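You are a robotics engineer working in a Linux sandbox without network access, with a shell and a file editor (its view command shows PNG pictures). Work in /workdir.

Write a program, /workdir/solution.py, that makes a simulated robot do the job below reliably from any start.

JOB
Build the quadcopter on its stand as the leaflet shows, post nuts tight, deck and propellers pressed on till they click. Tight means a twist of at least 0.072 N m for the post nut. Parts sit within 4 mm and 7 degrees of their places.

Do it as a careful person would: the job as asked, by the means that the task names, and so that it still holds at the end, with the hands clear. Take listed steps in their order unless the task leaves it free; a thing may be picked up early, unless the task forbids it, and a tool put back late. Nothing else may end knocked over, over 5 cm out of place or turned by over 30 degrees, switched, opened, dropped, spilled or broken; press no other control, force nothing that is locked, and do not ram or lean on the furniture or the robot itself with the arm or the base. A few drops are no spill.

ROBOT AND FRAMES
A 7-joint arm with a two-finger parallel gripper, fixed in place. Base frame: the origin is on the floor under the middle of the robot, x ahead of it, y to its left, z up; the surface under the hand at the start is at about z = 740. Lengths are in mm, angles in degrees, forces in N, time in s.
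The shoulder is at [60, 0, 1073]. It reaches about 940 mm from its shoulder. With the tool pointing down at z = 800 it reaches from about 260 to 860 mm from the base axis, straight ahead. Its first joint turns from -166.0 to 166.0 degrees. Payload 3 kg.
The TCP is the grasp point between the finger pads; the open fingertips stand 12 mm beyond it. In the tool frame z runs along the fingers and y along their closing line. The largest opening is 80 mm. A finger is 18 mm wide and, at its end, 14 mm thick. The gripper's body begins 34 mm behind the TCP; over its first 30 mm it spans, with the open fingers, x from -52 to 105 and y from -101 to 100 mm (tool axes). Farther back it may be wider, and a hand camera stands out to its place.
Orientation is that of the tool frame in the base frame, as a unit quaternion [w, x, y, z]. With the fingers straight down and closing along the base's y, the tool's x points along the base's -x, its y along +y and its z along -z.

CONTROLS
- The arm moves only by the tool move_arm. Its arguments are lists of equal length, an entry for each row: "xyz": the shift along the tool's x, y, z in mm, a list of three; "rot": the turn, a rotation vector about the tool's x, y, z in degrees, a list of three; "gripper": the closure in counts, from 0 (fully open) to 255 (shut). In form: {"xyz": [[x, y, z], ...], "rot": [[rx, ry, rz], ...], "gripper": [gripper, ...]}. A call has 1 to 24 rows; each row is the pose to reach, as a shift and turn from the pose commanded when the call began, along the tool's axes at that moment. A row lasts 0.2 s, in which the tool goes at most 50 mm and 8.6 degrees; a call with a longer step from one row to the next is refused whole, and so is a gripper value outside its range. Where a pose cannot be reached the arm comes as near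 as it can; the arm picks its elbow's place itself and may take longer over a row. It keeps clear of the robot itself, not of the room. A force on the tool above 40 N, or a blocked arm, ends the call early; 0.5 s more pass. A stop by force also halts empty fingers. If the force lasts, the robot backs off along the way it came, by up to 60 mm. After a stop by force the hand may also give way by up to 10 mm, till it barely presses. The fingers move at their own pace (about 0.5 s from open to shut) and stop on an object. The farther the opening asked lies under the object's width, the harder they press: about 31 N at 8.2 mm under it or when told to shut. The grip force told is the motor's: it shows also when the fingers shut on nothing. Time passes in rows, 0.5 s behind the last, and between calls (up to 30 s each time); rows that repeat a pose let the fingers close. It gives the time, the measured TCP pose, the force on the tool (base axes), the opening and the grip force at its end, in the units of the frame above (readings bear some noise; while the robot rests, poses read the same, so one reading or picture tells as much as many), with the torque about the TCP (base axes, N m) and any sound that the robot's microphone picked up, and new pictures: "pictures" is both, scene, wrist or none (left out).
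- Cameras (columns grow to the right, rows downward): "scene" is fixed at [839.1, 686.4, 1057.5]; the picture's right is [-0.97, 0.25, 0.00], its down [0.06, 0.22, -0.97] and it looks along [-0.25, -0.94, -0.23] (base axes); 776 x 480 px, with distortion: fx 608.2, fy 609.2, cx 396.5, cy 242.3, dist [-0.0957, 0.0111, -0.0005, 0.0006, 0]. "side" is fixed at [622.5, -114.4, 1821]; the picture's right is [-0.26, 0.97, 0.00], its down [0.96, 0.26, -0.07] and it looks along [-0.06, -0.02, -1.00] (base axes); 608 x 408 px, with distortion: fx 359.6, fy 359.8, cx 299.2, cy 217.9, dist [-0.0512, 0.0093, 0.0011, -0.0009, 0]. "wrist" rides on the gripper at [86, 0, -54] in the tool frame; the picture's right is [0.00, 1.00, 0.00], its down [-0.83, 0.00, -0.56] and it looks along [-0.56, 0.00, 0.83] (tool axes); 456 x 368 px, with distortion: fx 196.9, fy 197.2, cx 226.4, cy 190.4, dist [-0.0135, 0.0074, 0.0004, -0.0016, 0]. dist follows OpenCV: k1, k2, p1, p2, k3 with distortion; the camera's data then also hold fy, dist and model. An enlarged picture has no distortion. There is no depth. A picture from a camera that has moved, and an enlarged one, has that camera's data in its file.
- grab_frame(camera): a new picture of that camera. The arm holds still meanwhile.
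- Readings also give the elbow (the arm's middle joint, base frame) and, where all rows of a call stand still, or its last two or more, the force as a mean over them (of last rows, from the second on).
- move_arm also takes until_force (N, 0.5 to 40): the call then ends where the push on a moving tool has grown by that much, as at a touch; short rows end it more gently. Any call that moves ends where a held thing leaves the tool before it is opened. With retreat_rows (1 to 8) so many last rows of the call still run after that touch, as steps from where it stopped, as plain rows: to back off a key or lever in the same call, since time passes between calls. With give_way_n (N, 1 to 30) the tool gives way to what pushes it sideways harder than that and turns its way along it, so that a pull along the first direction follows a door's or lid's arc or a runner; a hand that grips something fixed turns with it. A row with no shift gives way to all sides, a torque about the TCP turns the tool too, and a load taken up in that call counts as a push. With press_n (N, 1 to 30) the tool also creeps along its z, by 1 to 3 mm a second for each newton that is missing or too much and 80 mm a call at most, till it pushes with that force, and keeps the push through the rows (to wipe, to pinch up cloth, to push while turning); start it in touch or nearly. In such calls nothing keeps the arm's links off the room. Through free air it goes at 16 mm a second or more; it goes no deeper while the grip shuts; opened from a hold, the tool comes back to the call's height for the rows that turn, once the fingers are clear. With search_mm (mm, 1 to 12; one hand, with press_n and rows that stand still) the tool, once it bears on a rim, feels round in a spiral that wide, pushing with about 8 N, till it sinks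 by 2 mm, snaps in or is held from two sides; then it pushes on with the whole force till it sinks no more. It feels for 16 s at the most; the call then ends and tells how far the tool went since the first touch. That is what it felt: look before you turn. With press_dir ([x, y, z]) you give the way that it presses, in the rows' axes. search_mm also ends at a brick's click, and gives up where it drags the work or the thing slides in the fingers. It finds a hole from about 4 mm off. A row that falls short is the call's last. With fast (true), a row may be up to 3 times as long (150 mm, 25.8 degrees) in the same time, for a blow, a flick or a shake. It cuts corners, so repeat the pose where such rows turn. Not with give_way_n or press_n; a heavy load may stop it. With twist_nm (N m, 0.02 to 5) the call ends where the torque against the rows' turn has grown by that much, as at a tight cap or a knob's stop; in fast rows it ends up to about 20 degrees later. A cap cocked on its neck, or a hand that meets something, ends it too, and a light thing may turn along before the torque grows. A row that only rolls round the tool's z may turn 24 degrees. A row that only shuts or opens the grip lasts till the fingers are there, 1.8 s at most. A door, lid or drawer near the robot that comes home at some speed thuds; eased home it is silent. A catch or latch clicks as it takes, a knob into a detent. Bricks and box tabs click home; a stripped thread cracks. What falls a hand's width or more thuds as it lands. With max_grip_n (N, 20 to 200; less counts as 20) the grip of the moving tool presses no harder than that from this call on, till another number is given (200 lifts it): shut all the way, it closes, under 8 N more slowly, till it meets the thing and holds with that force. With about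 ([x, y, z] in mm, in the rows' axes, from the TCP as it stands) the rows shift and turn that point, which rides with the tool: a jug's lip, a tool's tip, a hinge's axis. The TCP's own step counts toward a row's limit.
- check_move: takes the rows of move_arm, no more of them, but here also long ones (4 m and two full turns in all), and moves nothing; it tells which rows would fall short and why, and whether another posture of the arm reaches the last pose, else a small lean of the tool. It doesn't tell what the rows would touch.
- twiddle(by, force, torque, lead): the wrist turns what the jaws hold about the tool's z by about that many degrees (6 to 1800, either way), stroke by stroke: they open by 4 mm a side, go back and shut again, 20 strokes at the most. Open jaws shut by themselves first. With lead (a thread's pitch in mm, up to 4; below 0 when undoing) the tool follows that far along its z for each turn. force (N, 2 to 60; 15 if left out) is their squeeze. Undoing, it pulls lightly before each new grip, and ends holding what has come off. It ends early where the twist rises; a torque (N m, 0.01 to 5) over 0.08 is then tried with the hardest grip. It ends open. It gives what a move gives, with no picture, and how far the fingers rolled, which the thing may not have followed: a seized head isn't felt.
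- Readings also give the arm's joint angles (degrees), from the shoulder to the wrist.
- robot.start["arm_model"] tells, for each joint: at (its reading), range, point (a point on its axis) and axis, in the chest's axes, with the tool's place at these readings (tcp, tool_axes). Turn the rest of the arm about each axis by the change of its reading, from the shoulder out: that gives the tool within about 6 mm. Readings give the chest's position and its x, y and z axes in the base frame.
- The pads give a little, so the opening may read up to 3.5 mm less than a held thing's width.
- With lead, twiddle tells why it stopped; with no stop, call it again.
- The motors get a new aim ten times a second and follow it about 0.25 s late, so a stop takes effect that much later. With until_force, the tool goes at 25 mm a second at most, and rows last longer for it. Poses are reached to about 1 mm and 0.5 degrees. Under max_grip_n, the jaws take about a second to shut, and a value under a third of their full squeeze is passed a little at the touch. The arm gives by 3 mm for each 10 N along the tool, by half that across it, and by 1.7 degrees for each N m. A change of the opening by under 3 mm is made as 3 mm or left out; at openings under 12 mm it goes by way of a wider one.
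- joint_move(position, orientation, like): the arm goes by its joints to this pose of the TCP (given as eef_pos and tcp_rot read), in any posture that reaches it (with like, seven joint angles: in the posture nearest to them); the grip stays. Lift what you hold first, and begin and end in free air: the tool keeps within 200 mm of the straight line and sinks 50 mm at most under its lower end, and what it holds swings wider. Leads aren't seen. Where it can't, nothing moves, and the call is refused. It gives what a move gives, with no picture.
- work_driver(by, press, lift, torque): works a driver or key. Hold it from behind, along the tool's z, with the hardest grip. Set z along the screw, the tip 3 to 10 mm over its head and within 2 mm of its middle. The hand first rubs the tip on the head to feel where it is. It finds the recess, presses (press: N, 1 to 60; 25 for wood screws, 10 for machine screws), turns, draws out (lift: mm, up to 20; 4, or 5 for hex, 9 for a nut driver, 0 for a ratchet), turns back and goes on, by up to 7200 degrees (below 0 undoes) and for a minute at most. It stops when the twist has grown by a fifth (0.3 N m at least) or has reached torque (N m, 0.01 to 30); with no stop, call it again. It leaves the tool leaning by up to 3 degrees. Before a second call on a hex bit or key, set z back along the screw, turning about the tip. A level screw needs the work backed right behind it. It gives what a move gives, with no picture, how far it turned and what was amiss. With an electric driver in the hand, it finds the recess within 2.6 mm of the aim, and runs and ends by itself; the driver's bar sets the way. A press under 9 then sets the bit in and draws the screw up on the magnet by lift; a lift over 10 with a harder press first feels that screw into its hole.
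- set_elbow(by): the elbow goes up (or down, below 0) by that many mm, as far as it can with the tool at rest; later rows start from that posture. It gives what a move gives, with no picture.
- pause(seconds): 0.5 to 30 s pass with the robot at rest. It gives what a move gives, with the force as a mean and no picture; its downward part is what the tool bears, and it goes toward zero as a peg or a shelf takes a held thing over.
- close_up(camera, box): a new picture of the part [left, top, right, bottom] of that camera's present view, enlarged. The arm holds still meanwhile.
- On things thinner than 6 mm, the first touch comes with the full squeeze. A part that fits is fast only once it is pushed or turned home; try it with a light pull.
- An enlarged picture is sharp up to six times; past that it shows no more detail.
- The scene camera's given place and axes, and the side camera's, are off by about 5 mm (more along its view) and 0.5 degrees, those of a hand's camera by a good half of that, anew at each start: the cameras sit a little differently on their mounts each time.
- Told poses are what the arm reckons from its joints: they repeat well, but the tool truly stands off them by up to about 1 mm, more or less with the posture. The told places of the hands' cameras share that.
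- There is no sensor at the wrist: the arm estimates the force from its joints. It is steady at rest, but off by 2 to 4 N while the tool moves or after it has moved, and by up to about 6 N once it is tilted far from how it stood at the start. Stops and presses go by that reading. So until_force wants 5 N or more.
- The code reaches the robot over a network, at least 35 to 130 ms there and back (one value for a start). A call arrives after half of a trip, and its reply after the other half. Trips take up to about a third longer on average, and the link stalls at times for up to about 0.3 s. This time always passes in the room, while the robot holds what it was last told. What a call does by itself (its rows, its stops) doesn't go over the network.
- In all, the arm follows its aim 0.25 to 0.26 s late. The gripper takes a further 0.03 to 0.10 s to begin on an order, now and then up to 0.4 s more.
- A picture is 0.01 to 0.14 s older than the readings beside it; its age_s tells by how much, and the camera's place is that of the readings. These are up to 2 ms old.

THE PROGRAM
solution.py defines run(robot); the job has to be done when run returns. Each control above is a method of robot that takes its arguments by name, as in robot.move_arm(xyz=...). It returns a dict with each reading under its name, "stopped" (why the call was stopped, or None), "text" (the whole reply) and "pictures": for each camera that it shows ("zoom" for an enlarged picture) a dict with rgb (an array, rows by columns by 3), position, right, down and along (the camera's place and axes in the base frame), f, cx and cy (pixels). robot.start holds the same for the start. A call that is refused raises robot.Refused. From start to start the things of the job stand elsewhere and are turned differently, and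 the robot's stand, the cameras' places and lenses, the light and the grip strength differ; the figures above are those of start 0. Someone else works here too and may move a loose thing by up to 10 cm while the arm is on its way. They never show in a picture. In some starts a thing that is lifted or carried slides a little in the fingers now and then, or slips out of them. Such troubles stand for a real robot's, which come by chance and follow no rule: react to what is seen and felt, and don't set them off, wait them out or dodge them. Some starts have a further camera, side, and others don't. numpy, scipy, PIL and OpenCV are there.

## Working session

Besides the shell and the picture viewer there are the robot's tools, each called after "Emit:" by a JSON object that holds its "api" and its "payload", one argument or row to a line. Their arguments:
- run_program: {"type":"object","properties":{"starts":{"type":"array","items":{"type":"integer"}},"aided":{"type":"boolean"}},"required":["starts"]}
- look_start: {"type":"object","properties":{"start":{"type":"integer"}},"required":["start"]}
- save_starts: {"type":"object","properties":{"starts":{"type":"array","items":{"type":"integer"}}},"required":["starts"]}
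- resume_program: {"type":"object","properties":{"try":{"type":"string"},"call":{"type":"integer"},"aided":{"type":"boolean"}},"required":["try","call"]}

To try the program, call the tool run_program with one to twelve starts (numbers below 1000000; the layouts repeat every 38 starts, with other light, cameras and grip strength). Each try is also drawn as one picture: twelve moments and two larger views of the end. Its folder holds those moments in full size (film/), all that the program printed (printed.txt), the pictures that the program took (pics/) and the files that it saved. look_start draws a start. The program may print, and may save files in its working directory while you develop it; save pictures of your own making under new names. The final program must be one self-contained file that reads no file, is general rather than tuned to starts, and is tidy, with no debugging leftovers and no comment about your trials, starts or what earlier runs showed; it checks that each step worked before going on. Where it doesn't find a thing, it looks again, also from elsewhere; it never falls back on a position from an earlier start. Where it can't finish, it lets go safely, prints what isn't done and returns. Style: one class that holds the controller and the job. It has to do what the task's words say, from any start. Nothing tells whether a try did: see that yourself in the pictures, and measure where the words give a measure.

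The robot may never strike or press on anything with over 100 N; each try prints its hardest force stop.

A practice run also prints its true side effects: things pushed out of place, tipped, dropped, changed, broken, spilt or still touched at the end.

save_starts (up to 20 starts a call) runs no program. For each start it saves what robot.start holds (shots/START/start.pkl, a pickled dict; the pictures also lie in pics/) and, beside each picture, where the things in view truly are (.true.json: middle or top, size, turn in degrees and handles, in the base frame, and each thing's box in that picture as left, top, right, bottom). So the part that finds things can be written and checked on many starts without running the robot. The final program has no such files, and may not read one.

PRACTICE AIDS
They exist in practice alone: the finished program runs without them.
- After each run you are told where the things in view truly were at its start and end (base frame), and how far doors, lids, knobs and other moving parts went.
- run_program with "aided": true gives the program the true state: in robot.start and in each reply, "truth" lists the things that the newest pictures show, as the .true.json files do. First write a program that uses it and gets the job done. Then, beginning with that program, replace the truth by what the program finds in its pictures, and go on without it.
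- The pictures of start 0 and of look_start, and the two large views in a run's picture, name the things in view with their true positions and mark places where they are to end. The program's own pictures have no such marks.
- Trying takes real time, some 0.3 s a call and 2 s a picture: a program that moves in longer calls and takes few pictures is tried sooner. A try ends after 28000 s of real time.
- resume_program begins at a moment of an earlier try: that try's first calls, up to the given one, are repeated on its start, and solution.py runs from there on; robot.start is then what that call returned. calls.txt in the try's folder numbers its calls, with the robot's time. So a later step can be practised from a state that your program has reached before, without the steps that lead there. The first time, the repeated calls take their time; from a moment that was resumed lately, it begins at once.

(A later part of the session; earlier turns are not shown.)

```bash
cd /workdir; cat dev/p1.py dev/p2.py
```

```text
"""Builds the quadcopter on its stand, step by step as the leaflet shows.

The hand camera finds the parts by colour and measures them by fitting the edges of
simple solid models to enlarged pictures. Lengths are in mm, angles in degrees.
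"""
import itertools

import cv2
import numpy as np
from scipy.spatial import ConvexHull, cKDTree
from scipy.spatial.transform import Rotation


# ---------------------------------------------------------------- poses

def pose(x=0.0, y=0.0, z=0.0, yaw=0.0, pitch=0.0, roll=0.0):
    """A 4 x 4 pose from a place and three turns."""
    T = np.eye(4)
    T[:3, :3] = Rotation.from_euler("ZYX", [yaw, pitch, roll], degrees=True).as_matrix()
    T[:3, 3] = x, y, z
    return T


def nudge(step):
    """A pose from a shift and a rotation vector."""
    T = np.eye(4)
    T[:3, :3] = cv2.Rodrigues(np.radians(np.asarray(step[3:6], float)))[0]
    T[:3, 3] = step[:3]
    return T


def step_of(T):
    """The shift and rotation vector of a pose."""
    return np.r_[T[:3, 3], Rotation.from_matrix(T[:3, :3]).as_rotvec(degrees=True)]


def raised(T, height):
    return pose(z=height) @ T


def apply(T, points):
    return np.asarray(points, float) @ T[:3, :3].T + T[:3, 3]


def yaw_of(T):
    """The heading of a pose, read from its y axis."""
    return np.degrees(np.arctan2(-T[0, 1], T[1, 1]))


def slant_of(direction):
    """The angle between a direction and the vertical."""
    return np.degrees(np.arctan2(np.hypot(direction[0], direction[1]), abs(direction[2])))


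def wrap(angle):
    return (angle + 180.0) % 360.0 - 180.0


def project(view, points):
    """Pixels of points that are given in the camera's axes."""
    return points[..., :2] / np.maximum(points[..., 2:], 1.0) * view["f"] + view["centre"]


inv, norm = np.linalg.inv, np.linalg.norm


# ---------------------------------------------------------------- shapes: lists of (corners, colour) of convex solids

def prism(outline, z0, z1, colour):
    return [(np.array([(x, y, z) for x, y in outline for z in (z0, z1)], float), colour)]


def box(x0, x1, y0, y1, z0, z1, colour):
    return prism([(x0, y0), (x1, y0), (x1, y1), (x0, y1)], z0, z1, colour)


def slab(half_x, half_y, z0, z1, colour, x=0.0, y=0.0):
    return box(x - half_x, x + half_x, y - half_y, y + half_y, z0, z1, colour)


def lathe(profile, colour, x=0.0, y=0.0):
    """A round solid from (radius, z) pairs."""
    turn = np.radians(np.arange(0, 360, 18))
    return [(np.array([(x + r * np.cos(a), y + r * np.sin(a), z) for r, z in profile for a in turn]), colour)]


def disc(radius, z, colour, x=0.0, y=0.0):
    """A flat round mark, such as the mouth of a hole."""
    return lathe([(radius, z), (radius, z + 0.04)], colour, x, y)


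def bar(section, half_length, colour):
    """A bar along y from its (x, z) section."""
    return [(np.array([(x, y, z) for x, z in section for y in (-half_length, half_length)], float), colour)]


def guide(gap, thickness, half_length, z0, z1, colour):
    """An upright wall at x = gap whose top flares outward."""
    far, knee = gap + thickness, z1 - 3.2
    return (bar([(gap, z0), (far, z0), (far, knee), (gap, knee)], half_length, colour)
            + bar([(gap, knee), (far, knee), (gap + 1.9 + min(thickness, 3), z1), (gap + 1.9, z1)],
                  half_length, colour))


def rounded(half_x, half_y, z0, z1, radius, colour, all_round=True):
    """A box with round upright edges, or with all edges round."""
    turn = np.radians(np.arange(0, 91, 22.5))
    points = []
    for lean in turn if all_round else [0.0]:
        r, drop = radius * np.cos(lean), radius * (1 - np.sin(lean)) * all_round
        points += [(sx * (half_x - radius + r * np.cos(a)), sy * (half_y - radius + r * np.sin(a)), z)
                   for a in turn for sx in (-1, 1) for sy in (-1, 1) for z in (z0 + drop, z1 - drop)]
    return [(np.unique(np.round(points, 6), axis=0), colour)]


def moved(T, solids):
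    return [(apply(T, points), colour) for points, colour in solids]


def around(yaws, solids):
    return [solid for yaw in yaws for solid in moved(pose(yaw=yaw), solids)]


ENDS, SIDES, QUARTERS = (0, 180), (90, 270), (0, 90, 180, 270)


def stand_shape():
    shape = slab(101.7, 101.7, 0, 7, "wood") + slab(57.8, 16.8, 7, 19, "wood")
    cradle = {colour: slab(11.7, 11.7, 7, 22, colour, x=113.2)
              + moved(pose(x=84), around(SIDES, guide(7.8, 3, 4.9, 7, 28.5, colour))) for colour in ("red", "grey")}
    shape += around((45, 315), cradle["red"]) + around((135, 225), cradle["grey"])
    shape += around(ENDS, guide(62.4, 3, 7.9, 7, 26, "wood"))
    return shape + around(ENDS, moved(pose(x=52), around(SIDES, guide(28.6, 3, 4.9, 7, 26, "wood"))))


def plate_shape():
    pocket = around(ENDS, guide(9.9, 1.9, 13.5, 3, 9, "teal")) + around(SIDES, guide(9.9, 1.9, 9.9, 3, 11.2, "teal"))
    return (rounded(61.85, 27.9, 0, 3, 5, "black", False) + moved(pose(x=48), pocket)
            + slab(9.95, 9.95, 3, 4.5, "green", x=-50.1) + slab(4, 4, 4.5, 5.1, "black", x=-50.1)
            + around(QUARTERS, lathe([(2.05, 3), (2.05, 18), (1.1, 19.2)], None, 20, 20)
                     + lathe([(1.45, 3), (1.45, 6.8), (0.85, 7.8)], None, 10, 10)))


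def arm_shape(colour):
    return (box(-49.3, 54.8, -6.95, 6.95, 0, 4.1, "black") + disc(1.95, 4.1, None, -44.1) + disc(2.35, 4.1, None, -29.9)
            + slab(7, 7.1, 0, 6.1, colour) + lathe([(14, 0), (14, 4.1)], "black", 54.9)
            + lathe([(13.6, 6), (13.6, 20.3), (12.35, 21.8)], colour, 54.9)
            + lathe([(1.95, 21.8), (1.95, 29.3), (1, 30.8)], None, 54.9))


def power_shape():
    return (slab(26.95, 26.95, 0, 2.9, "blue") + slab(9, 9, 2.9, 4.7, None)
            + around(QUARTERS, disc(4.3, 2.9, None, 20, 20) + disc(2.4, 2.9, None, 20, 20)))


def autopilot_shape():
    return (slab(26.9, 26.9, 0, 3, "green") + slab(7, 7, 3, 4, "black", x=-6) + box(-26, -19, -12, 12, 3, 6.1, "white")
            + prism([(25.2, 0), (12.8, 11.4), (12.8, -11.4)], 3, 3.04, "white") + box(3.8, 12.8, -4.2, 4.2, 3, 3.04, "white")
            + around(QUARTERS, lathe([(4.55, 3), (4.55, 6.75)], "black", 20, 20) + disc(2.4, 6.75, None, 20, 20)))


def deck_shape():
    return (slab(33.8, 25.95, 0, 3.5, "teal") + around(QUARTERS, disc(2.6, 3.5, None, 20, 20))
            + around(ENDS, guide(30.3, 1.4, 16.4, 3.5, 15.6, "teal"))
            + around(SIDES, guide(13.5, 1.4, 31, 3.5, 15.6, "teal")))


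def nut_shape():
    return (lathe([(6.5, 0), (7, 0.5), (7, 15.4), (6.5, 15.9)], "brass") + moved(pose(roll=180), disc(2, 0, None))
            + lathe([(1.8, 15.9), (1.8, 26.8), (0.8, 28.1)], "steel"))


def camera_shape():
    return (rounded(9.55, 9.55, 0, 21.9, 1.5, "white")
            + moved(pose(z=14.4, pitch=90), lathe([(6.4, 9.5), (6.4, 17.5), (5.4, 18.5)], "black")))


def battery_shape():
    return rounded(29.7, 13.1, 0, 25.9, 2.5, "brass") + slab(25.9, 9.9, 25.9, 25.94, "label")


def propeller_shape(colour, hand):
    sections = [[(r, side * half, 6.1 + hand * side * half * twist + face) for side in (-1, 1) for face in (-0.4, 0.4)]
                for r, half, twist in [(6.5, 3.3, 0.45), (20, 6.1, 0.55), (35, 7.7, 0.42), (48, 6.9, 0.3),
                                       (57, 5.2, 0.22), (63.3, 1.8, 0.16)]]
    blade = [(np.array(a + b), colour) for a, b in zip(sections, sections[1:])]
    return lathe([(7, 0), (7, 11.4), (5.7, 13.6)], colour) + around(ENDS, blade)


def finger_shape(opening):
    """Both fingers, in the tool's axes."""
    finger = (bar([(0, -6), (14, -6), (14, 12), (0, 12)], 9, None)
              + bar([(7, -6), (14, -6), (26, -24), (26, -34), (15, -34), (15, -20)], 10.5, None))
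    return around(SIDES, moved(pose(x=opening / 2), finger))


def crossing(planes, points, rays, margin=0.0):
    """Where rays from points enter and leave a convex solid that is grown by a margin."""
    rate = rays @ planes[:, :3].T
    t = (margin - points @ planes[:, :3].T - planes[:, 3]) / np.where(np.abs(rate) < 1e-9, 1e-9, rate)
    return np.where(rate <= -1e-9, t, -1e9).max(1), np.where(rate > -1e-9, t, 1e9).min(1)


def planes_of(solids):
    return [np.unique(np.round(ConvexHull(points).equations, 5), axis=0) for points, _ in solids]


def hidden(hulls, points, eye, margin):
    """Which points an eye cannot see behind some solids."""
    covered = np.zeros(len(points), bool)
    for planes in hulls:
        enter, leave = crossing(planes, points, eye - points, margin)
        covered |= np.maximum(enter, 0) < np.minimum(leave, 1)
    return covered


def edges_of(solids, spacing):
    """Points along the edges of a shape, with the edges' directions and their two faces. Flush seams are left out."""
    hulls, kept = planes_of(solids), []
    for points, colour in solids:
        hull, rows = ConvexHull(points), []
        mark = np.ptp(points, axis=0).min() < 0.1
        for i, (corners, neighbours) in enumerate(zip(hull.simplices, hull.neighbors)):
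            for k, j in enumerate(neighbours):
                n1, n2 = hull.equations[i, :3], hull.equations[j, :3]
                a, b = points[np.delete(corners, k)]
                length = norm(b - a)
                if j < i or n1 @ n2 > 0.9999 or length < 0.2:
                    continue
                count = max(1, round(length / spacing))
                rows += [[*(a + t * (b - a)), *((b - a) / length), *n1, *n2, length / count / spacing / (1 + mark)]
                         for t in (np.arange(count) + 0.5) / count]
        rows = np.array(rows)
        for planes, (other, shade) in zip(hulls, solids):
            for a, b in ((6, 9), (9, 6)) if other is not points and shade == colour else ():
                beyond = rows[:, :3] + 0.25 * rows[:, a:a + 3]
                under, over = ((beyond + lift * rows[:, b:b + 3]) @ planes[:, :3].T + planes[:, 3] for lift in (-0.2, 0.3))
                rows = rows[(under.max(1) > 0) | (over.max(1) < 0)]
        kept.append(rows)
    rows = np.vstack(kept)
    return {"points": rows[:, :3], "along": rows[:, 3:6], "n1": rows[:, 6:9], "n2": rows[:, 9:12], "weight": rows[:, 12]}


def skin_of(solids, cell):
    """A shape from above, on a grid: its top points, their colours, and a ring of points just outside it."""
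    corners = np.vstack([points for points, _ in solids])
    xs, ys = (np.arange(corners[:, k].min() - 4.5 * cell, corners[:, k].max() + 5 * cell, cell) for k in (0, 1))
    grid = np.array([(x, y, 0.0) for x in xs for y in ys])
    top, colours = np.full(len(grid), -1e9), np.full(len(grid), None)
    for planes, (_, colour) in zip(planes_of(solids), solids):
        enter, leave = crossing(planes, grid, np.array([[0.0, 0.0, 1.0]]))
        over = (enter < leave) & (leave > top - 0.01)
        top[over], colours[over] = leave[over], colour
    inside = top > -1e9
    away = cv2.distanceTransform((~inside).reshape(len(xs), -1).astype(np.uint8), cv2.DIST_L2, 3).ravel()
    grid[:, 2] = np.where(inside, top, np.median(top[inside]))
    return grid[inside], colours[inside], grid[(away > 1.8) & (away < 3.2)]


def model_of(solids, spacing=1.5):
    """All that the vision and the tests for room need to know of a shape."""
    model = edges_of(solids, spacing)
    thick = [solid for solid in solids if np.ptp(solid[0], axis=0).min() > 0.1]
    cloud = np.vstack([skin_of(thick, 2 * spacing)[0], model["points"]])
    cloud = cloud[np.unique(np.floor(cloud / (1.5 * spacing)), axis=0, return_index=True)[1]]
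    corners = np.vstack([points for points, _ in solids])
    return {**model, "solids": solids, "hulls": planes_of(thick), "cloud": cloud,
            "corners": corners, "middle": (corners.min(0) + corners.max(0)) / 2}


def pattern_of(solids, cell):
    """Points at which a shape shows its colours from above, and points beside it that should not show them."""
    points, colours, ring = skin_of(solids, cell)
    names = sorted({c for c in colours if c}, key=lambda name: -np.sum(colours == name))
    groups = {name: points[colours == name] for name in names}
    weights = np.array([len(group) for group in groups.values()]) ** 0.5
    others = np.vstack([ring, points[colours != names[0]]])
    depth = norm(groups[names[0]][:, None, :2] - others[None, :, :2], axis=2).min(1)
    mixed = np.random.default_rng(0).permutation
    return {"groups": {name: mixed(group)[:70] for name, group in groups.items()}, "weights": weights / weights.sum(),
            "ring": mixed(ring)[:70], "anchor": groups[names[0]][depth.argmax()], "cell": cell,
            "middle": (points.min(0) + points.max(0)) / 2}


def span_of(image, least=300):
    """The convex outline of the large patches of a map, filled."""
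    _, labels, stats, _ = cv2.connectedComponentsWithStats(image.astype(np.uint8))
    cells = np.argwhere(image & (stats[labels, cv2.CC_STAT_AREA] > least))[:, ::-1]
    span = np.zeros(image.shape, np.uint8)
    if len(cells):
        cv2.fillConvexPoly(span, cv2.convexHull(cells.astype(np.int32)), 1)
    return span > 0


def grown(image, cells):
    """A map grown, or shrunk, by some cells."""
    change = cv2.dilate if cells > 0 else cv2.erode
    return change(image.astype(np.uint8), np.ones((2 * abs(cells) + 1,) * 2, np.uint8)) > 0


def grips(width, tips, xs=(0,), yaws=ENDS, leans=(0,)):
    """Ways to hold a part, as (tool pose in its axes, width), with the fingers' lowest corner at the height of a tip."""
    ways = []
    for lean, tip, x, yaw in itertools.product(leans, tips, xs, yaws):
        T = pose(yaw=yaw, pitch=lean) @ pose(pitch=180)
        T[:2, 3] = (x, 0) - apply(T, (np.clip(-0.3 * lean, -9, 9), 0, 12))[:2]
        T[2, 3] = tip - apply(T, (-9 * np.sign(lean), 0, 12))[2]
        ways.append((T, width))
    return ways


# ---------------------------------------------------------------- the robot and the kit

TABLE = 740.0
DOWN = pose(pitch=180)
MAT_COLOUR = np.array([130.0, 152.0, 170.0])
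# The map of the bench: cells around the stand, in the stand's axes (x to its front).
CELL = 4.0
GRID = np.mgrid[-560:400:CELL, -660:660:CELL, 0:1].transpose(1, 2, 3, 0)[:, :, 0]

# Ranges of hue, saturation and value once the picture is balanced on the blue mat.
COLOURS = {
    "red": [((342, 373), (0.33, 1), (45, 999))],
    "orange": [((13, 32), (0.6, 1), (100, 999))],
    "brass": [((36, 70), (0.55, 1), (35, 999)), ((45, 70), (0.25, 1), (50, 999))],
    "wood": [((24, 50), (0.28, 0.64), (70, 999))],
    "green": [((105, 163), (0.27, 1), (35, 999))],
    "teal": [((165, 197), (0.4, 1), (35, 999))],
    "blue": [((214, 250), (0.4, 1), (45, 999))],
    "mat": [((180, 240), (0.08, 0.5), (55, 999))],
    "table": [((20, 58), (0.2, 0.85), (40, 999))],
    "white": [((0, 360), (0, 0.11), (135, 999)), ((0, 120), (0, 0.2), (135, 999))],
    "grey": [((0, 360), (0, 0.25), (45, 135))],
    "black": [((0, 360), (0, 0.26), (0, 104)), ((0, 360), (0, 0.14), (0, 140)), ((0, 360), (0, 1), (0, 34))],
    "steel": [((0, 360), (0, 0.16), (0, 999))],
    "label": [((0, 360), (0, 0.17), (0, 999)), ((0, 360), (0, 0.3), (0, 70))],
< truncated lines 337-601 >
... / 6)
            middle = np.clip((low + high) / 2, half, size - half)
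        corners = [int(v) for v in (*(middle - half), *(middle + half))]
        picture = self.robot.close_up(camera="wrist", box=corners)["pictures"]["zoom"]
        told = self.frame(picture["position"], [picture[k] for k in ("right", "down", "along")])
        smooth = cv2.GaussianBlur(picture["rgb"].astype(np.float32), (0, 0), 0.7)
        return {"smooth": smooth, "tone": np.log(smooth + 25), "told": told, "f": picture["f"], "masks": {},
                "centre": np.array([picture["cx"], picture["cy"]]), "tool": self.tool, "width": self.width,
                "held": [{**self.held, "pose": self.tool @ self.held["pose"]}] if self.held else []}

    def viewpoint(self, point, distance, yaw, slant, lean=0.0):
        """The tool pose from which the camera sees a point at a distance and slant, with the tool leaning so."""
        tool = pose(yaw=yaw, pitch=lean) @ DOWN
        sight = apply(pose(yaw=yaw, pitch=-slant), (0, 0, -distance))
        tool[:3, 3] = np.asarray(point) - sight - tool[:3, :3] @ self.eye[:3, 3]
        return tool

    def look_down(self, point, distance, aims, away=0):
        """Bring the camera over a point, by the first of some (slant, lean) aims that has room; turned away by some degrees if it can."""
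        cloud = self.obstacles()
        turns = sorted(range(-180, 180, 30), key=lambda turn: abs(abs(turn) - away))
        for (slant, lean), turn in itertools.product(aims, turns):
            tool = self.viewpoint(point, distance, yaw_of(self.tool) + turn, slant, lean)
            joints = self.posture(tool) if self.room(tool, self.width, cloud, carried=True) > 25 else None
            if joints is not None and abs(joints[6] - self.joints[6]) < 200:
                return self.travel(tool)
        raise Setback("no place to look from")

    def balance(self, view):
        """Set the colour gains so that the mat, the bluest large thing in a picture, has its known colour."""
        pixels = view["smooth"][::3, ::3].reshape(-1, 3)
        pixels = pixels[pixels.min(1) > 60]
        if len(pixels) > 500:
            order = np.argsort(pixels[:, 2] / pixels[:, 0])
            self.gains = MAT_COLOUR / np.median(pixels[order[int(0.75 * len(order)):int(0.95 * len(order))]], axis=0)
            view["masks"] = {}

    def mask(self, view, colour):
        """Where a picture shows a colour; never on the fingers."""
        masks = view["masks"]
        if not masks:
            masks["hsv"] = cv2.cvtColor((view["smooth"] * self.gains).astype(np.float32), cv2.COLOR_RGB2HSV)
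            masks["fingers"] = np.zeros(view["smooth"].shape[:2], np.uint8)
            for points, _ in finger_shape(view["width"]):
                outline = project(view, apply(inv(view["told"] @ self.mount) @ view["tool"], points))
                cv2.fillConvexPoly(masks["fingers"], cv2.convexHull(outline.astype(np.int32)), 1)
        if colour not in masks:
            hue, saturation, value = cv2.split(masks["hsv"])
            found = np.zeros(hue.shape, bool)
            for (h0, h1), (s0, s1), (v0, v1) in COLOURS[colour]:
                found |= ((hue - h0) % 360 <= h1 - h0) & (saturation >= s0) & (saturation <= s1) & (value >= v0) & (value <= v1)
            masks[colour] = cv2.GaussianBlur((found & (masks["fingers"] == 0)).astype(np.float32), (0, 0), 0.8)
        return masks[colour]

    def ground(self, view, pixels, height):
        """Where the rays of some pixels meet a level plane."""
        camera = view["told"] @ self.mount
        rays = np.c_[(pixels - view["centre"]) / view["f"], np.ones(len(pixels))] @ camera[:3, :3].T
        return camera[:3, 3] + rays * ((height - camera[2, 3]) / np.minimum(rays[:, 2], -0.05))[:, None]

    # ------------------------------------------------------------ finding by colour

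    def likeness(self, pattern, view, spots, level, count=70):
        """How well a pattern fits a picture at spots (x, y of its anchor, and yaw), from 0 to 1."""
        world = inv(view["told"] @ self.mount).astype(np.float32)
        spots = np.asarray(spots, np.float32)
        cos, sin = np.cos(np.radians(spots[:, 2:])), np.sin(np.radians(spots[:, 2:]))

        def share(points, image):
            x, y, z = (points[:count] - (*pattern["anchor"][:2], -level)).astype(np.float32).T
            X, Y = spots[:, :1] + cos * x - sin * y, spots[:, 1:2] + sin * x + cos * y
            u, v, w = (row[0] * X + row[1] * Y + (row[2] * z + row[3]) for row in world[:3])
            scale = np.float32(view["f"]) / np.maximum(w, 1)
            u, v = u * scale + np.float32(view["centre"][0]), v * scale + np.float32(view["centre"][1])
            return np.concatenate([cv2.remap(image, u[k:k + 30000], v[k:k + 30000], cv2.INTER_LINEAR).mean(1)
                                   for k in range(0, len(u), 30000)])

        inside = np.prod([(0.08 + 0.92 * share(points, self.mask(view, colour))) ** weight
                          for weight, (colour, points) in zip(pattern["weights"], pattern["groups"].items())], axis=0)
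        return inside * (1 - share(pattern["ring"], self.mask(view, next(iter(pattern["groups"])))))

    def spot(self, name, view, allowed=None, most=4, known=()):
        """The best places of a pattern in a picture, apart from known things, as (likeness, pose on the table)."""
        pattern, level = self.patterns[name], self.table
        cell, anchor = pattern["cell"], pattern["anchor"]
        rows, columns = np.nonzero((self.mask(view, next(iter(pattern["groups"]))) > 0.6) & ~self.outline(view, known))
        places = self.ground(view, np.c_[columns, rows], level + anchor[2])
        if allowed is not None:
            places = places[allowed(places)]
        places = np.unique(np.round(places[:, :2] / (1.7 * cell)), axis=0) * 1.7 * cell
        if not len(places):
            return []
        spots = np.c_[np.repeat(places, 45, axis=0), np.tile(np.arange(0, 360, 8), len(places))]
        spots = spots[np.argsort(-self.likeness(pattern, view, spots, level, 12))[:4000]]
        spots = spots[np.argsort(-self.likeness(pattern, view, spots, level))]
        middle = complex(*(pattern["middle"] - anchor)[:2])
        found = []
        while len(spots) and len(found) < most:
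            middles = spots[:, 0] + 1j * spots[:, 1] + middle * np.exp(1j * np.radians(spots[:, 2]))
            found.append(max((self.polish(pattern, view, middles[0], spots[0, 2] + turn, level) for turn in QUARTERS),
                             key=lambda item: item[0]))
            spots = spots[np.abs(middles - middles[0]) > 8 * cell]
        return sorted(found, key=lambda item: -item[0])

    def polish(self, pattern, view, middle, yaw, level):
        """The best place of a pattern near a guess of its middle (as x + iy) and yaw."""
        moves = np.array(list(itertools.product((0, -1, 1), repeat=3))) * (pattern["cell"], pattern["cell"], 4)
        best, lever = np.array([middle.real, middle.imag, yaw]), complex(*(pattern["anchor"] - pattern["middle"])[:2])
        for size in (1, 1, 1, 0.5, 0.5, 0.25):
            tries = best + size * moves
            anchors = tries[:, 0] + 1j * tries[:, 1] + lever * np.exp(1j * np.radians(tries[:, 2]))
            scores = self.likeness(pattern, view, np.c_[anchors.real, anchors.imag, tries[:, 2]], level)
            best = tries[scores.argmax()]
        return float(scores.max()), pose(*best[:2], level, best[2]) @ pose(*-pattern["middle"][:2])

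    # ------------------------------------------------------------ measuring by edges

    def visible(self, model, T, view, blockers=()):
        """The edge points of a model that a picture should show. Blockers are things that may hide them."""
        camera = view["told"] @ self.mount
        local = inv(camera) @ T
        points, eye = model["points"], inv(local)[:3, 3]
        front1, front2 = (np.sum(model[key] * (eye - points), axis=1) > 0 for key in ("n1", "n2"))
        crease = np.sum(model["n1"] * model["n2"], axis=1) < 0.87
        pixels = project(view, apply(local, points))
        framed = ((pixels > 4) & (pixels < np.array(view["tone"].shape[1::-1]) - 5)).all(1)
        index = np.flatnonzero(((front1 != front2) | (front1 & crease)) & framed)
        index = index[~hidden(model["hulls"], points[index], eye, -0.12)]
        screens = [(planes_of(finger_shape(view["width"] + 1.6)), view["tool"], 0.7)]
        screens += [(self.models[other["kind"]]["hulls"], other["pose"], -0.12) for other in blockers]
        screens += [(self.models[other["kind"]]["hulls"], other["pose"], 0.7) for other in view["held"]]
        for hulls, place, margin in screens:
            back = inv(place)
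            index = index[~hidden(hulls, apply(back @ T, points[index]), apply(back, camera[:3, 3]), margin)]
        return index

    @staticmethod
    def nearest_edges(view, pixels, across, reach):
        """For each pixel, the offset along a direction to the most likely edge, and that edge's strength."""
        offsets = np.arange(-np.ceil(reach) - 2, np.ceil(reach) + 2.5)
        line = pixels[:, None] + offsets[None, :, None] * across[:, None]
        along = across[:, None, ::-1] * (1, -1)
        profile = sum(cv2.remap(view["tone"], (line + k * along).astype(np.float32), None, cv2.INTER_LINEAR,
                                borderMode=cv2.BORDER_REPLICATE) for k in (-1.5, 0, 1.5)) / 3
        slope = norm(profile[:, 2:] - profile[:, :-2], axis=2)
        before, here, after = slope[:, :-2], slope[:, 1:-1], slope[:, 2:]
        strength = here * ((here >= before) & (here > after))
        best = np.arange(len(pixels)), (np.sqrt(strength) * np.exp(-(offsets[2:-2] / reach) ** 2)).argmax(1)
        bend = np.minimum(before[best] - 2 * here[best] + after[best], -1e-6)
        return offsets[2:-2][best[1]] + np.clip((before[best] - after[best]) / bend / 2, -0.5, 0.5), strength[best]

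    def fit(self, model, T, views, slack, reaches=(2, 1.3, 0.8, 0.5, 0.35), blockers=(), calibrate=False):
        """Fit a model's pose to the edges in pictures, within reaches that shrink from pass to pass.

        slack tells how far the pose may be off along and about its own axes. With calibrate, the camera's
        mount is fitted too. Returns the pose and the share of the model's edges that the pictures show there.
        """
        jobs = [(view, self.visible(model, T, view, blockers)) for view in views]
        jobs = [(view, index) for view, index in jobs if len(index) > 8]
        if not jobs:
            return T, 0.0
        prior = 0.5 / np.maximum(np.r_[slack, (5, 5, 5, 1, 1, 1) if calibrate else ()], 1e-3) ** 2
        total = np.zeros(len(prior))
        for reach in reaches:
            blocks = []
            for view, index in jobs:
                local = inv(view["told"] @ self.mount) @ T
                points = apply(local, model["points"][index])
                pixels = project(view, points)
                along = project(view, points + 0.1 * model["along"][index] @ local[:3, :3].T) - pixels
                across = along[:, ::-1] * (1, -1) / (norm(along, axis=1)[:, None] + 1e-9)
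                scale = view["f"] / np.median(points[:, 2])
                offset, strength = self.nearest_edges(view, pixels, across, max(2.0, reach * scale))
                pull = np.c_[across, -np.sum(across * points[:, :2], axis=1) / points[:, 2]] * view["f"] / points[:, 2:]
                own = pull @ local[:3, :3]
                rates = [own, np.radians(np.cross(model["points"][index], own))]
                rates += [-pull, -np.radians(np.cross(points, pull))] if calibrate else []
                blocks.append((np.hstack(rates) / scale, offset / scale, model["weight"][index],
                               np.clip((strength - 0.03) / 0.15, 0, 1), np.full(len(index), max(0.5 / scale, reach / 4))))
            J, miss, weight, strength, spread = (np.concatenate(column) for column in zip(*blocks))
            step = np.zeros(len(prior))
            for loose in (2, 2, 1, 1, 1):
                trust = weight * strength / (1 + ((miss - J @ step) / spread / loose) ** 2) ** 2
                step = np.linalg.solve(J.T @ (J * trust[:, None]) + np.diag(prior), J.T @ (trust * miss) - prior * total)
            total += step
            T = T @ nudge(step)
            if calibrate:
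                self.mount = self.mount @ nudge(step[6:])
        shown = (np.abs(miss - J @ step) < 2.5 * spread) * np.minimum(2 * strength, 1)
        return T, float(weight @ shown / weight.sum())

    # ------------------------------------------------------------ getting to know the bench

    def find_stand(self):
        """Scan the room from above until the stand shows."""
        self.glide(raised(self.tool, max(0, TABLE + 330 - self.tool[2, 3])))
        first = self.bearing(self.tool[:3, 3])
        bearings = sorted((-65, -25, 15, 55, 95, 135), key=lambda bearing: abs(wrap(bearing - first)))
        for radius, bearing in itertools.product((480, 620), bearings):
            point = apply(pose(*self.shoulder[:2], TABLE, bearing), (radius, 0, 0))
            self.swing(self.posture(self.viewpoint(point, 420, bearing, 10, 18)))
            view = self.shoot()
            self.balance(view)
            for score, place in self.spot("stand", view, lambda p: norm(p - point, axis=1) < 420, most=1):
                if score < 0.4:
                    continue
                self.look_down(place[:3, 3], 400, [(10, 15), (25, 0)])
                view = self.shoot(place[:3, 3], 200)
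                self.balance(view)
                for score, place in self.spot("stand", view, most=1):
                    place, shown = self.fit(self.models["stand"], place, [view], (5, 5, 0, 0, 0, 3), (6, 4, 3, 2, 1.5))
                    if score > 0.5 and shown > 0.5:
                        self.stand = place
                        return [view]
        raise Setback("the stand is not to be seen")

    def calibrate(self, views):
        """See the stand from several sides, and fit its pose together with the camera's mount."""
        model, centre = self.models["stand"], apply(self.stand, (0, 0, 15))
        corners = apply(self.stand, model["corners"])
        for turn, distance, slant, lean in ((-95, 230, 22, 0), (-30, 300, 38, 0), (30, 210, 15, 10), (100, 240, 22, 0),
                                            (185, 220, 20, 0)):
            tool = self.viewpoint(centre, distance, self.bearing(centre) + turn, slant, lean)
            if self.posture(tool) is not None:
                self.travel(tool)
                views = views + [self.shoot(corners, 6)]
        for reaches in ((5, 4, 3, 2.5, 2, 1.5, 1), (1, 0.7, 0.5, 0.5)):
            self.stand, shown = self.fit(model, self.stand, views, (5, 5, 3, 0.2, 0.2, 3), reaches, calibrate=True)
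        if shown < 0.45:
            raise Setback("the stand does not look as it should")
        self.table = self.stand[2, 3]
        return shown
```

```bash
cd /workdir; sed -n 25,300p dev/p2.py
```

```text
    "black": [((0, 360), (0, 0.26), (0, 104)), ((0, 360), (0, 0.14), (0, 140)), ((0, 360), (0, 1), (0, 34))],
    "steel": [((0, 360), (0, 0.16), (0, 999))],
    "label": [((0, 360), (0, 0.17), (0, 999)), ((0, 360), (0, 0.3), (0, 70))],
}

# The hand without its fingers, as boxes (x0, x1, y0, y1, z0, z1) in the tool's axes.
HAND = np.array([(-24, 24, -102, 102, -60, -34), (-32, 32, -104, 104, -115, -50), (-53, -24, -21, 21, -90, -44),
                 (70, 108, -16, 16, -90, -49), (24, 80, -8, 8, -105, -62), (-50, 50, -50, 50, -270, -100),
                 (-88, 0, -88, 45, -160, -108)], float)

# An upright nut's pose in the axes of one that lies on its side.
NUT_ON_SIDE = pose(z=7, pitch=90) @ pose(z=-8)
SHAPES = {"plate": plate_shape(), "red arm": arm_shape("red"), "black arm": arm_shape("black"),
          "power board": power_shape(), "nut": nut_shape(), "lying nut": moved(NUT_ON_SIDE, nut_shape()),
          "camera": camera_shape(), "autopilot": autopilot_shape(), "deck": deck_shape(), "battery": battery_shape(),
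          "white propeller": propeller_shape("white", -1), "orange propeller": propeller_shape("orange", 1)}
COUNTS = {"red arm": 2, "black arm": 2, "nut": 4, "lying nut": 4, "white propeller": 2, "orange propeller": 2}

# For each part, by the last word of its name: the grips to fit it with, and further ones that only serve to shift it.
ROUND, LEANS = range(0, 360, 30), (0, 15, -15, 30, -28, 42)
GRIPS = {
    "plate": grips(55.8, (-3, 0.2), (0, 12, -12, 24, -24)),
    "arm": grips(14.2, (1.2,)),
    "board": grips(53.9, (-2.5, 0.2), (0, 8, -8), QUARTERS),
    "nut": grips(14, (4,), yaws=ROUND),
    "lying nut": grips(14, (0.8,), (4,), (0,), (45,)),
    "camera": grips(19.1, (9.5,)),
    "autopilot": grips(53.8, (-2.5, 0.2), (0, 8, -8), QUARTERS),
    "deck": grips(33.6, (4.5,)),
    "battery": grips(26.2, (13.6,), (0, 10, -10)) + grips(59.4, (13.6,), yaws=SIDES),
    "propeller": grips(14, (2,)),
}
SHIFTS = {
    "plate": grips(44.1, (6,), (20, -20), leans=LEANS) + grips(27.4, (4.5,), (48,), leans=LEANS),
    "arm": grips(27.2, (8,), (54.9,), ROUND, LEANS) + grips(14.2, (0.8,), leans=LEANS),
    "board": grips(53.9, (-2.5, 0.2), yaws=QUARTERS, leans=LEANS),
    "nut": grips(14, (4, 9), yaws=ROUND, leans=LEANS),
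    "lying nut": grips(14, (1.5, 5, 8.3), leans=LEANS) + grips(28.1, (1.5, 5), (6,), SIDES, LEANS),
    "camera": grips(19.1, (6, 13), leans=LEANS) + grips(28, (9,), (4.5,), SIDES, LEANS),
    "autopilot": grips(53.8, (-2.5, 0.2), yaws=QUARTERS, leans=LEANS),
    "deck": grips(33.6, (4.5,), (0, 15, -15), leans=LEANS) + grips(67.4, (9,), yaws=SIDES, leans=LEANS),
    "battery": grips(26.2, (10,), (0, 15, -15), leans=LEANS) + grips(59.4, (12,), yaws=SIDES, leans=LEANS),
    "propeller": grips(14, (2, 8.3), leans=LEANS),
}


# How far above its seat a part first meets its guides, how far above it a first touch may leave it, and from how high it may be let go.
ENTRY = {"plate": 7, "arm": 16, "board": 12, "nut": 9, "camera": 8.5, "autopilot": 12, "deck": 5, "battery": 12.5,
         "propeller": 9.5}
SHORT = {"nut": 8.5, "deck": 4.5, "propeller": 8.5}
DROP = {"arm": 4.5}
HOVER = 45.0
# Ways to look at a spot, as (slant of the line of sight, lean of the tool), and first guesses of how a part may lie.
AIMS = [(3, 15), (15, 10), (28, 0), (38, 0), (38, -15), (50, -25)]
STARTS = [np.eye(4), pose(z=10), pose(z=5, roll=12), pose(z=5, roll=-12), pose(z=5, pitch=8), pose(z=5, pitch=-8),
          pose(z=3, roll=25), pose(z=3, roll=-25)]


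def family(kind):
    return kind if kind in GRIPS else kind.split()[-1]


def guises(kind):
    """The kinds under which a part may be seen."""
    return ("lying nut", "nut") if kind.endswith("nut") else (kind,)


class Setback(Exception):
    """A step did not work out."""


class Lost(Setback):
    """A loose part is not where it was seen."""


class QuadcopterBuilder:
    """The controller of the arm and its camera, and the job."""

    def __init__(self, robot):
        self.robot = robot
        start = robot.start
        self.note(start)
        self.opening = 80.0
        arm = start["arm_model"]
        self.arm = {key: np.array(arm[key], float) for key in ("at", "range", "point", "axis")}
        self.arm["axis"] /= norm(self.arm["axis"], axis=1)[:, None]
        self.arm["point"] += start["chest position"]
        self.arm["tool"] = self.frame(np.add(arm["tcp"], start["chest position"]), arm["tool_axes"])
        self.shoulder = self.arm["point"][0]
        wide = start["pictures"]["wrist"]
        self.wide = {"f": wide["f"], "centre": np.array([wide["cx"], wide["cy"]]), "size": wide["rgb"].shape[1::-1]}
        self.eye = inv(self.tool) @ self.frame(wide["position"], [wide[k] for k in ("right", "down", "along")])
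        self.mount = np.eye(4)
        self.gains = np.ones(3)
        self.models = {kind: model_of(shape) for kind, shape in SHAPES.items()}
        self.models["stand"] = model_of(stand_shape(), 3.0)
        self.patterns = {kind: pattern_of(shape, 2.0) for kind, shape in SHAPES.items()}
        self.patterns["stand"] = pattern_of(stand_shape(), 5.0)
        self.models["stack"] = model_of(plate_shape() + around(QUARTERS, moved(pose(20, 20, 10), nut_shape())))
        self.models["leaflet"] = model_of(bar([(0, 0), (-185, 0), (-185, 260)], 210, None), 6.0)
        self.stand = None
        self.table = TABLE
        self.scenery = np.zeros((0, 3))
        self.regions = {}
        self.leaflet = None
        self.loose = []
        self.built = []
        self.held = None

    # ------------------------------------------------------------ kinematics

    @staticmethod
    def frame(position, axes):
        T = np.eye(4)
        T[:3, :3], T[:3, 3] = Rotation.from_matrix(np.array(axes, float).T).as_matrix(), position
        return T

    def forward(self, joints):
        """The tool's pose, and a point and the axis of each joint."""
        T, points, axes = np.eye(4), [], []
        for point, axis, angle in zip(self.arm["point"], self.arm["axis"], np.radians(joints - self.arm["at"])):
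            points.append(apply(T, point))
            axes.append(T[:3, :3] @ axis)
            turn = np.eye(4)
            turn[:3, :3] = cv2.Rodrigues(axis * angle)[0]
            turn[:3, 3] = point - turn[:3, :3] @ point
            T = T @ turn
        return T @ self.arm["tool"], np.array(points), np.array(axes)

    def bearing(self, point):
        return np.degrees(np.arctan2(point[1] - self.shoulder[1], point[0] - self.shoulder[0]))

    def posture(self, goal, seed=None):
        """Joint angles with the elbow up that reach a pose and keep off the joints' limits, or None."""
        low, high = (self.arm["range"] + np.array([8, 6, 8, 6, 12, 8, 10])[:, None] * (1, -1)).T
        middle, free = (low[6] + high[6]) / 2, [0, 1, 3, 4, 5, 6]
        bearing = self.bearing(apply(goal, (0, 0, -200)))
        joints = np.array([bearing, 20, 0, 110, 0, 50, bearing - yaw_of(goal)]) if seed is None else seed.copy()
        for _ in range(25):
            T, points, axes = self.forward(joints)
            miss = np.r_[goal[:3, 3] - T[:3, 3], 300 * cv2.Rodrigues(goal[:3, :3] @ T[:3, :3].T)[0].ravel()]
            if norm(miss) < 0.3:
                if seed is None:
                    joints[6] = middle + wrap(joints[6] - middle)
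                return joints if np.all((joints > low) & (joints < high)) else None
            J = np.c_[np.cross(axes, T[:3, 3] - points), 300 * axes].T[:, free]
            step = np.degrees(np.linalg.solve(J.T @ J + 100 * np.eye(6), J.T @ miss))
            joints[free] += step * min(1.0, 25 / np.abs(step).max())
        return None

    # ------------------------------------------------------------ room for the hand

    def obstacles(self, but=None):
        """Points on everything that the hand must keep off."""
        things = self.loose + self.built + ([] if self.stand is None else [{"kind": "stand", "pose": self.stand}])
        return np.vstack([self.scenery] + [self.cloud(thing) for thing in things if thing is not but])

    def room(self, tool, opening, cloud, carried=False, fingers=True):
        """The gap between the hand at a pose and the nearest of some points; below zero where they meet."""
        half = opening / 2
        boxes = [HAND]
        if fingers:
            for y0, y1, x, z0, z1 in ((0, 14, 9, -34, 12), (0, 20, 10.5, -34, -6), (0, 26, 10.5, -34, -14)):
                boxes.append([(-x, x, half + y0, half + y1, z0, z1), (-x, x, -half - y1, -half - y0, z0, z1)])
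        if carried and self.held:
            corners = apply(self.held["pose"], self.models[self.held["kind"]]["corners"])
            boxes.append([np.c_[corners.min(0), corners.max(0)].ravel()])
        boxes = np.vstack(boxes).reshape(-1, 3, 2)
        local = apply(inv(tool), cloud)
        local = local[(local[:, 2] < boxes[:, 2, 1].max() + 50) & (np.abs(local[:, :2]) < 160).all(1)]
        gap = 50.0
        for sides in boxes if len(local) else []:
            beyond = np.maximum(sides[:, 0] - local, local - sides[:, 1])
            gap = min(gap, (norm(np.maximum(beyond, 0), axis=1) + np.minimum(beyond.max(1), 0)).min())
        body = np.array([corner for sides in HAND.reshape(-1, 3, 2) for corner in itertools.product(*sides)])
        return min(gap, apply(tool, body)[:, 2].min() - self.table)

    # ------------------------------------------------------------ motion

    def note(self, reply):
        """Keep the readings of a reply."""
        w, x, y, z = reply["tcp_rot"]
        self.tool = self.frame(reply["eef_pos"], Rotation.from_quat([x, y, z, w]).as_matrix().T)
        self.joints = np.array(reply["joint angles"], float)
        self.width = reply["gripper_width"]
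        self.force = np.array(reply["wrist_force"], float)
        return reply

    def rows(self, steps, **options):
        """One call of move_arm, through shifts and turns in the tool's axes."""
        closure = int(round(np.clip(255 * (1 - self.opening / 80), 0, 255)))
        return self.note(self.robot.move_arm(xyz=[[float(v) for v in step[:3]] for step in steps],
                                             rot=[[float(v) for v in step[3:]] for step in steps],
                                             gripper=[closure] * len(steps), **options))

    def glide(self, goal, stride=35.0, **options):
        """Go to a pose along a straight line. With a force limit the move may end at a touch."""
        while True:
            step = step_of(inv(self.tool) @ goal)
            count = int(max(norm(step[:3]) / stride, norm(step[3:]) / 7)) + 1
            reply = self.rows([step * (k + 1) / count for k in range(min(count, 24))], **options)
            if reply["stopped"] and "until_force" not in options:
                raise Setback("a move was stopped: " + reply["stopped"])
            if count <= 24 or reply["stopped"]:
                return reply

    def settle(self, goal, within=0.25):
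        """Go to a pose and take out what is left of the error."""
        for _ in range(4):
            self.glide(goal, 20.0)
            miss = step_of(inv(self.tool) @ goal)
            if norm(miss[:3]) < within and norm(miss[3:]) < within:
                return
        if norm(miss[:3]) > 2 or norm(miss[3:]) > 2:
            raise Setback("the arm does not reach a pose")

    def jaws(self, opening):
        if opening != self.opening:
            self.opening = opening
            self.rows([np.zeros(6)] * 3)

    def swing(self, joints):
        """Go to a posture by the joints, in pieces that each stay near a straight line."""
        first = self.joints.copy()
        pieces = int(np.abs(joints - first)[:6].max() / 50) + 1
        for k in range(1, pieces + 1):
            aim = first + (joints - first) * k / pieces
            T = self.forward(aim)[0]
            x, y, z, w = Rotation.from_matrix(T[:3, :3]).as_quat()
            try:
                reply = self.note(self.robot.joint_move(position=T[:3, 3].tolist(), orientation=[w, x, y, z],
                                                        like=aim.tolist()))
            except self.robot.Refused as why:
                raise Setback(f"a move was refused: {why}")
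            if reply["stopped"]:
                raise Setback("a move was stopped: " + reply["stopped"])

    def travel(self, goal):
        """Go to a pose in free air, by the lowest way that clears everything."""
        cloud = self.obstacles()
        for level in (0, 110, 170, 250, 330):
            start, end = (raised(T, max(0, self.table + level - T[2, 3])) for T in (self.tool, goal))
            first, last = self.posture(start, self.joints), self.posture(end)
            if last is None:
                continue
            first = self.joints if first is None else first
            count = int(np.abs(last - first).max() / 6) + 3
            if all(self.room(self.forward(joints)[0], self.width, cloud, carried=True) > 22
                   for joints in np.linspace(first, last, count)):
                if start[2, 3] > self.tool[2, 3] + 1:
                    self.glide(start)
                self.swing(last)
                if end[2, 3] > goal[2, 3] + 1:
                    self.glide(goal)
                return
        raise Setback("no clear way to a pose")

    # ------------------------------------------------------------ pictures

    def shoot(self, points=None, margin=0.0):
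        """An enlarged picture from the hand camera of the space around some points, or of its whole view."""
        size = np.array(self.wide["size"], float)
        middle, half = size / 2, size / 2
        if points is not None:
            local = apply(inv(self.tool @ self.eye @ self.mount), np.atleast_2d(points))
            pixels, spread = project(self.wide, local), margin * self.wide["f"] / np.maximum(local[:, 2:], 30)
            low, high = np.clip((pixels - spread).min(0), 0, size), np.clip((pixels + spread).max(0), 0, size)
            half = size / 2 * max(((high - low) / size).max(), 1 / 6)
            middle = np.clip((low + high) / 2, half, size - half)
        corners = [int(v) for v in (*(middle - half), *(middle + half))]
        picture = self.robot.close_up(camera="wrist", box=corners)["pictures"]["zoom"]
        told = self.frame(picture["position"], [picture[k] for k in ("right", "down", "along")])
        smooth = cv2.GaussianBlur(picture["rgb"].astype(np.float32), (0, 0), 0.7)
        return {"smooth": smooth, "tone": np.log(smooth + 25), "told": told, "f": picture["f"], "masks": {},
                "centre": np.array([picture["cx"], picture["cy"]]), "tool": self.tool, "width": self.width,
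                "held": [{**self.held, "pose": self.tool @ self.held["pose"]}] if self.held else []}
```

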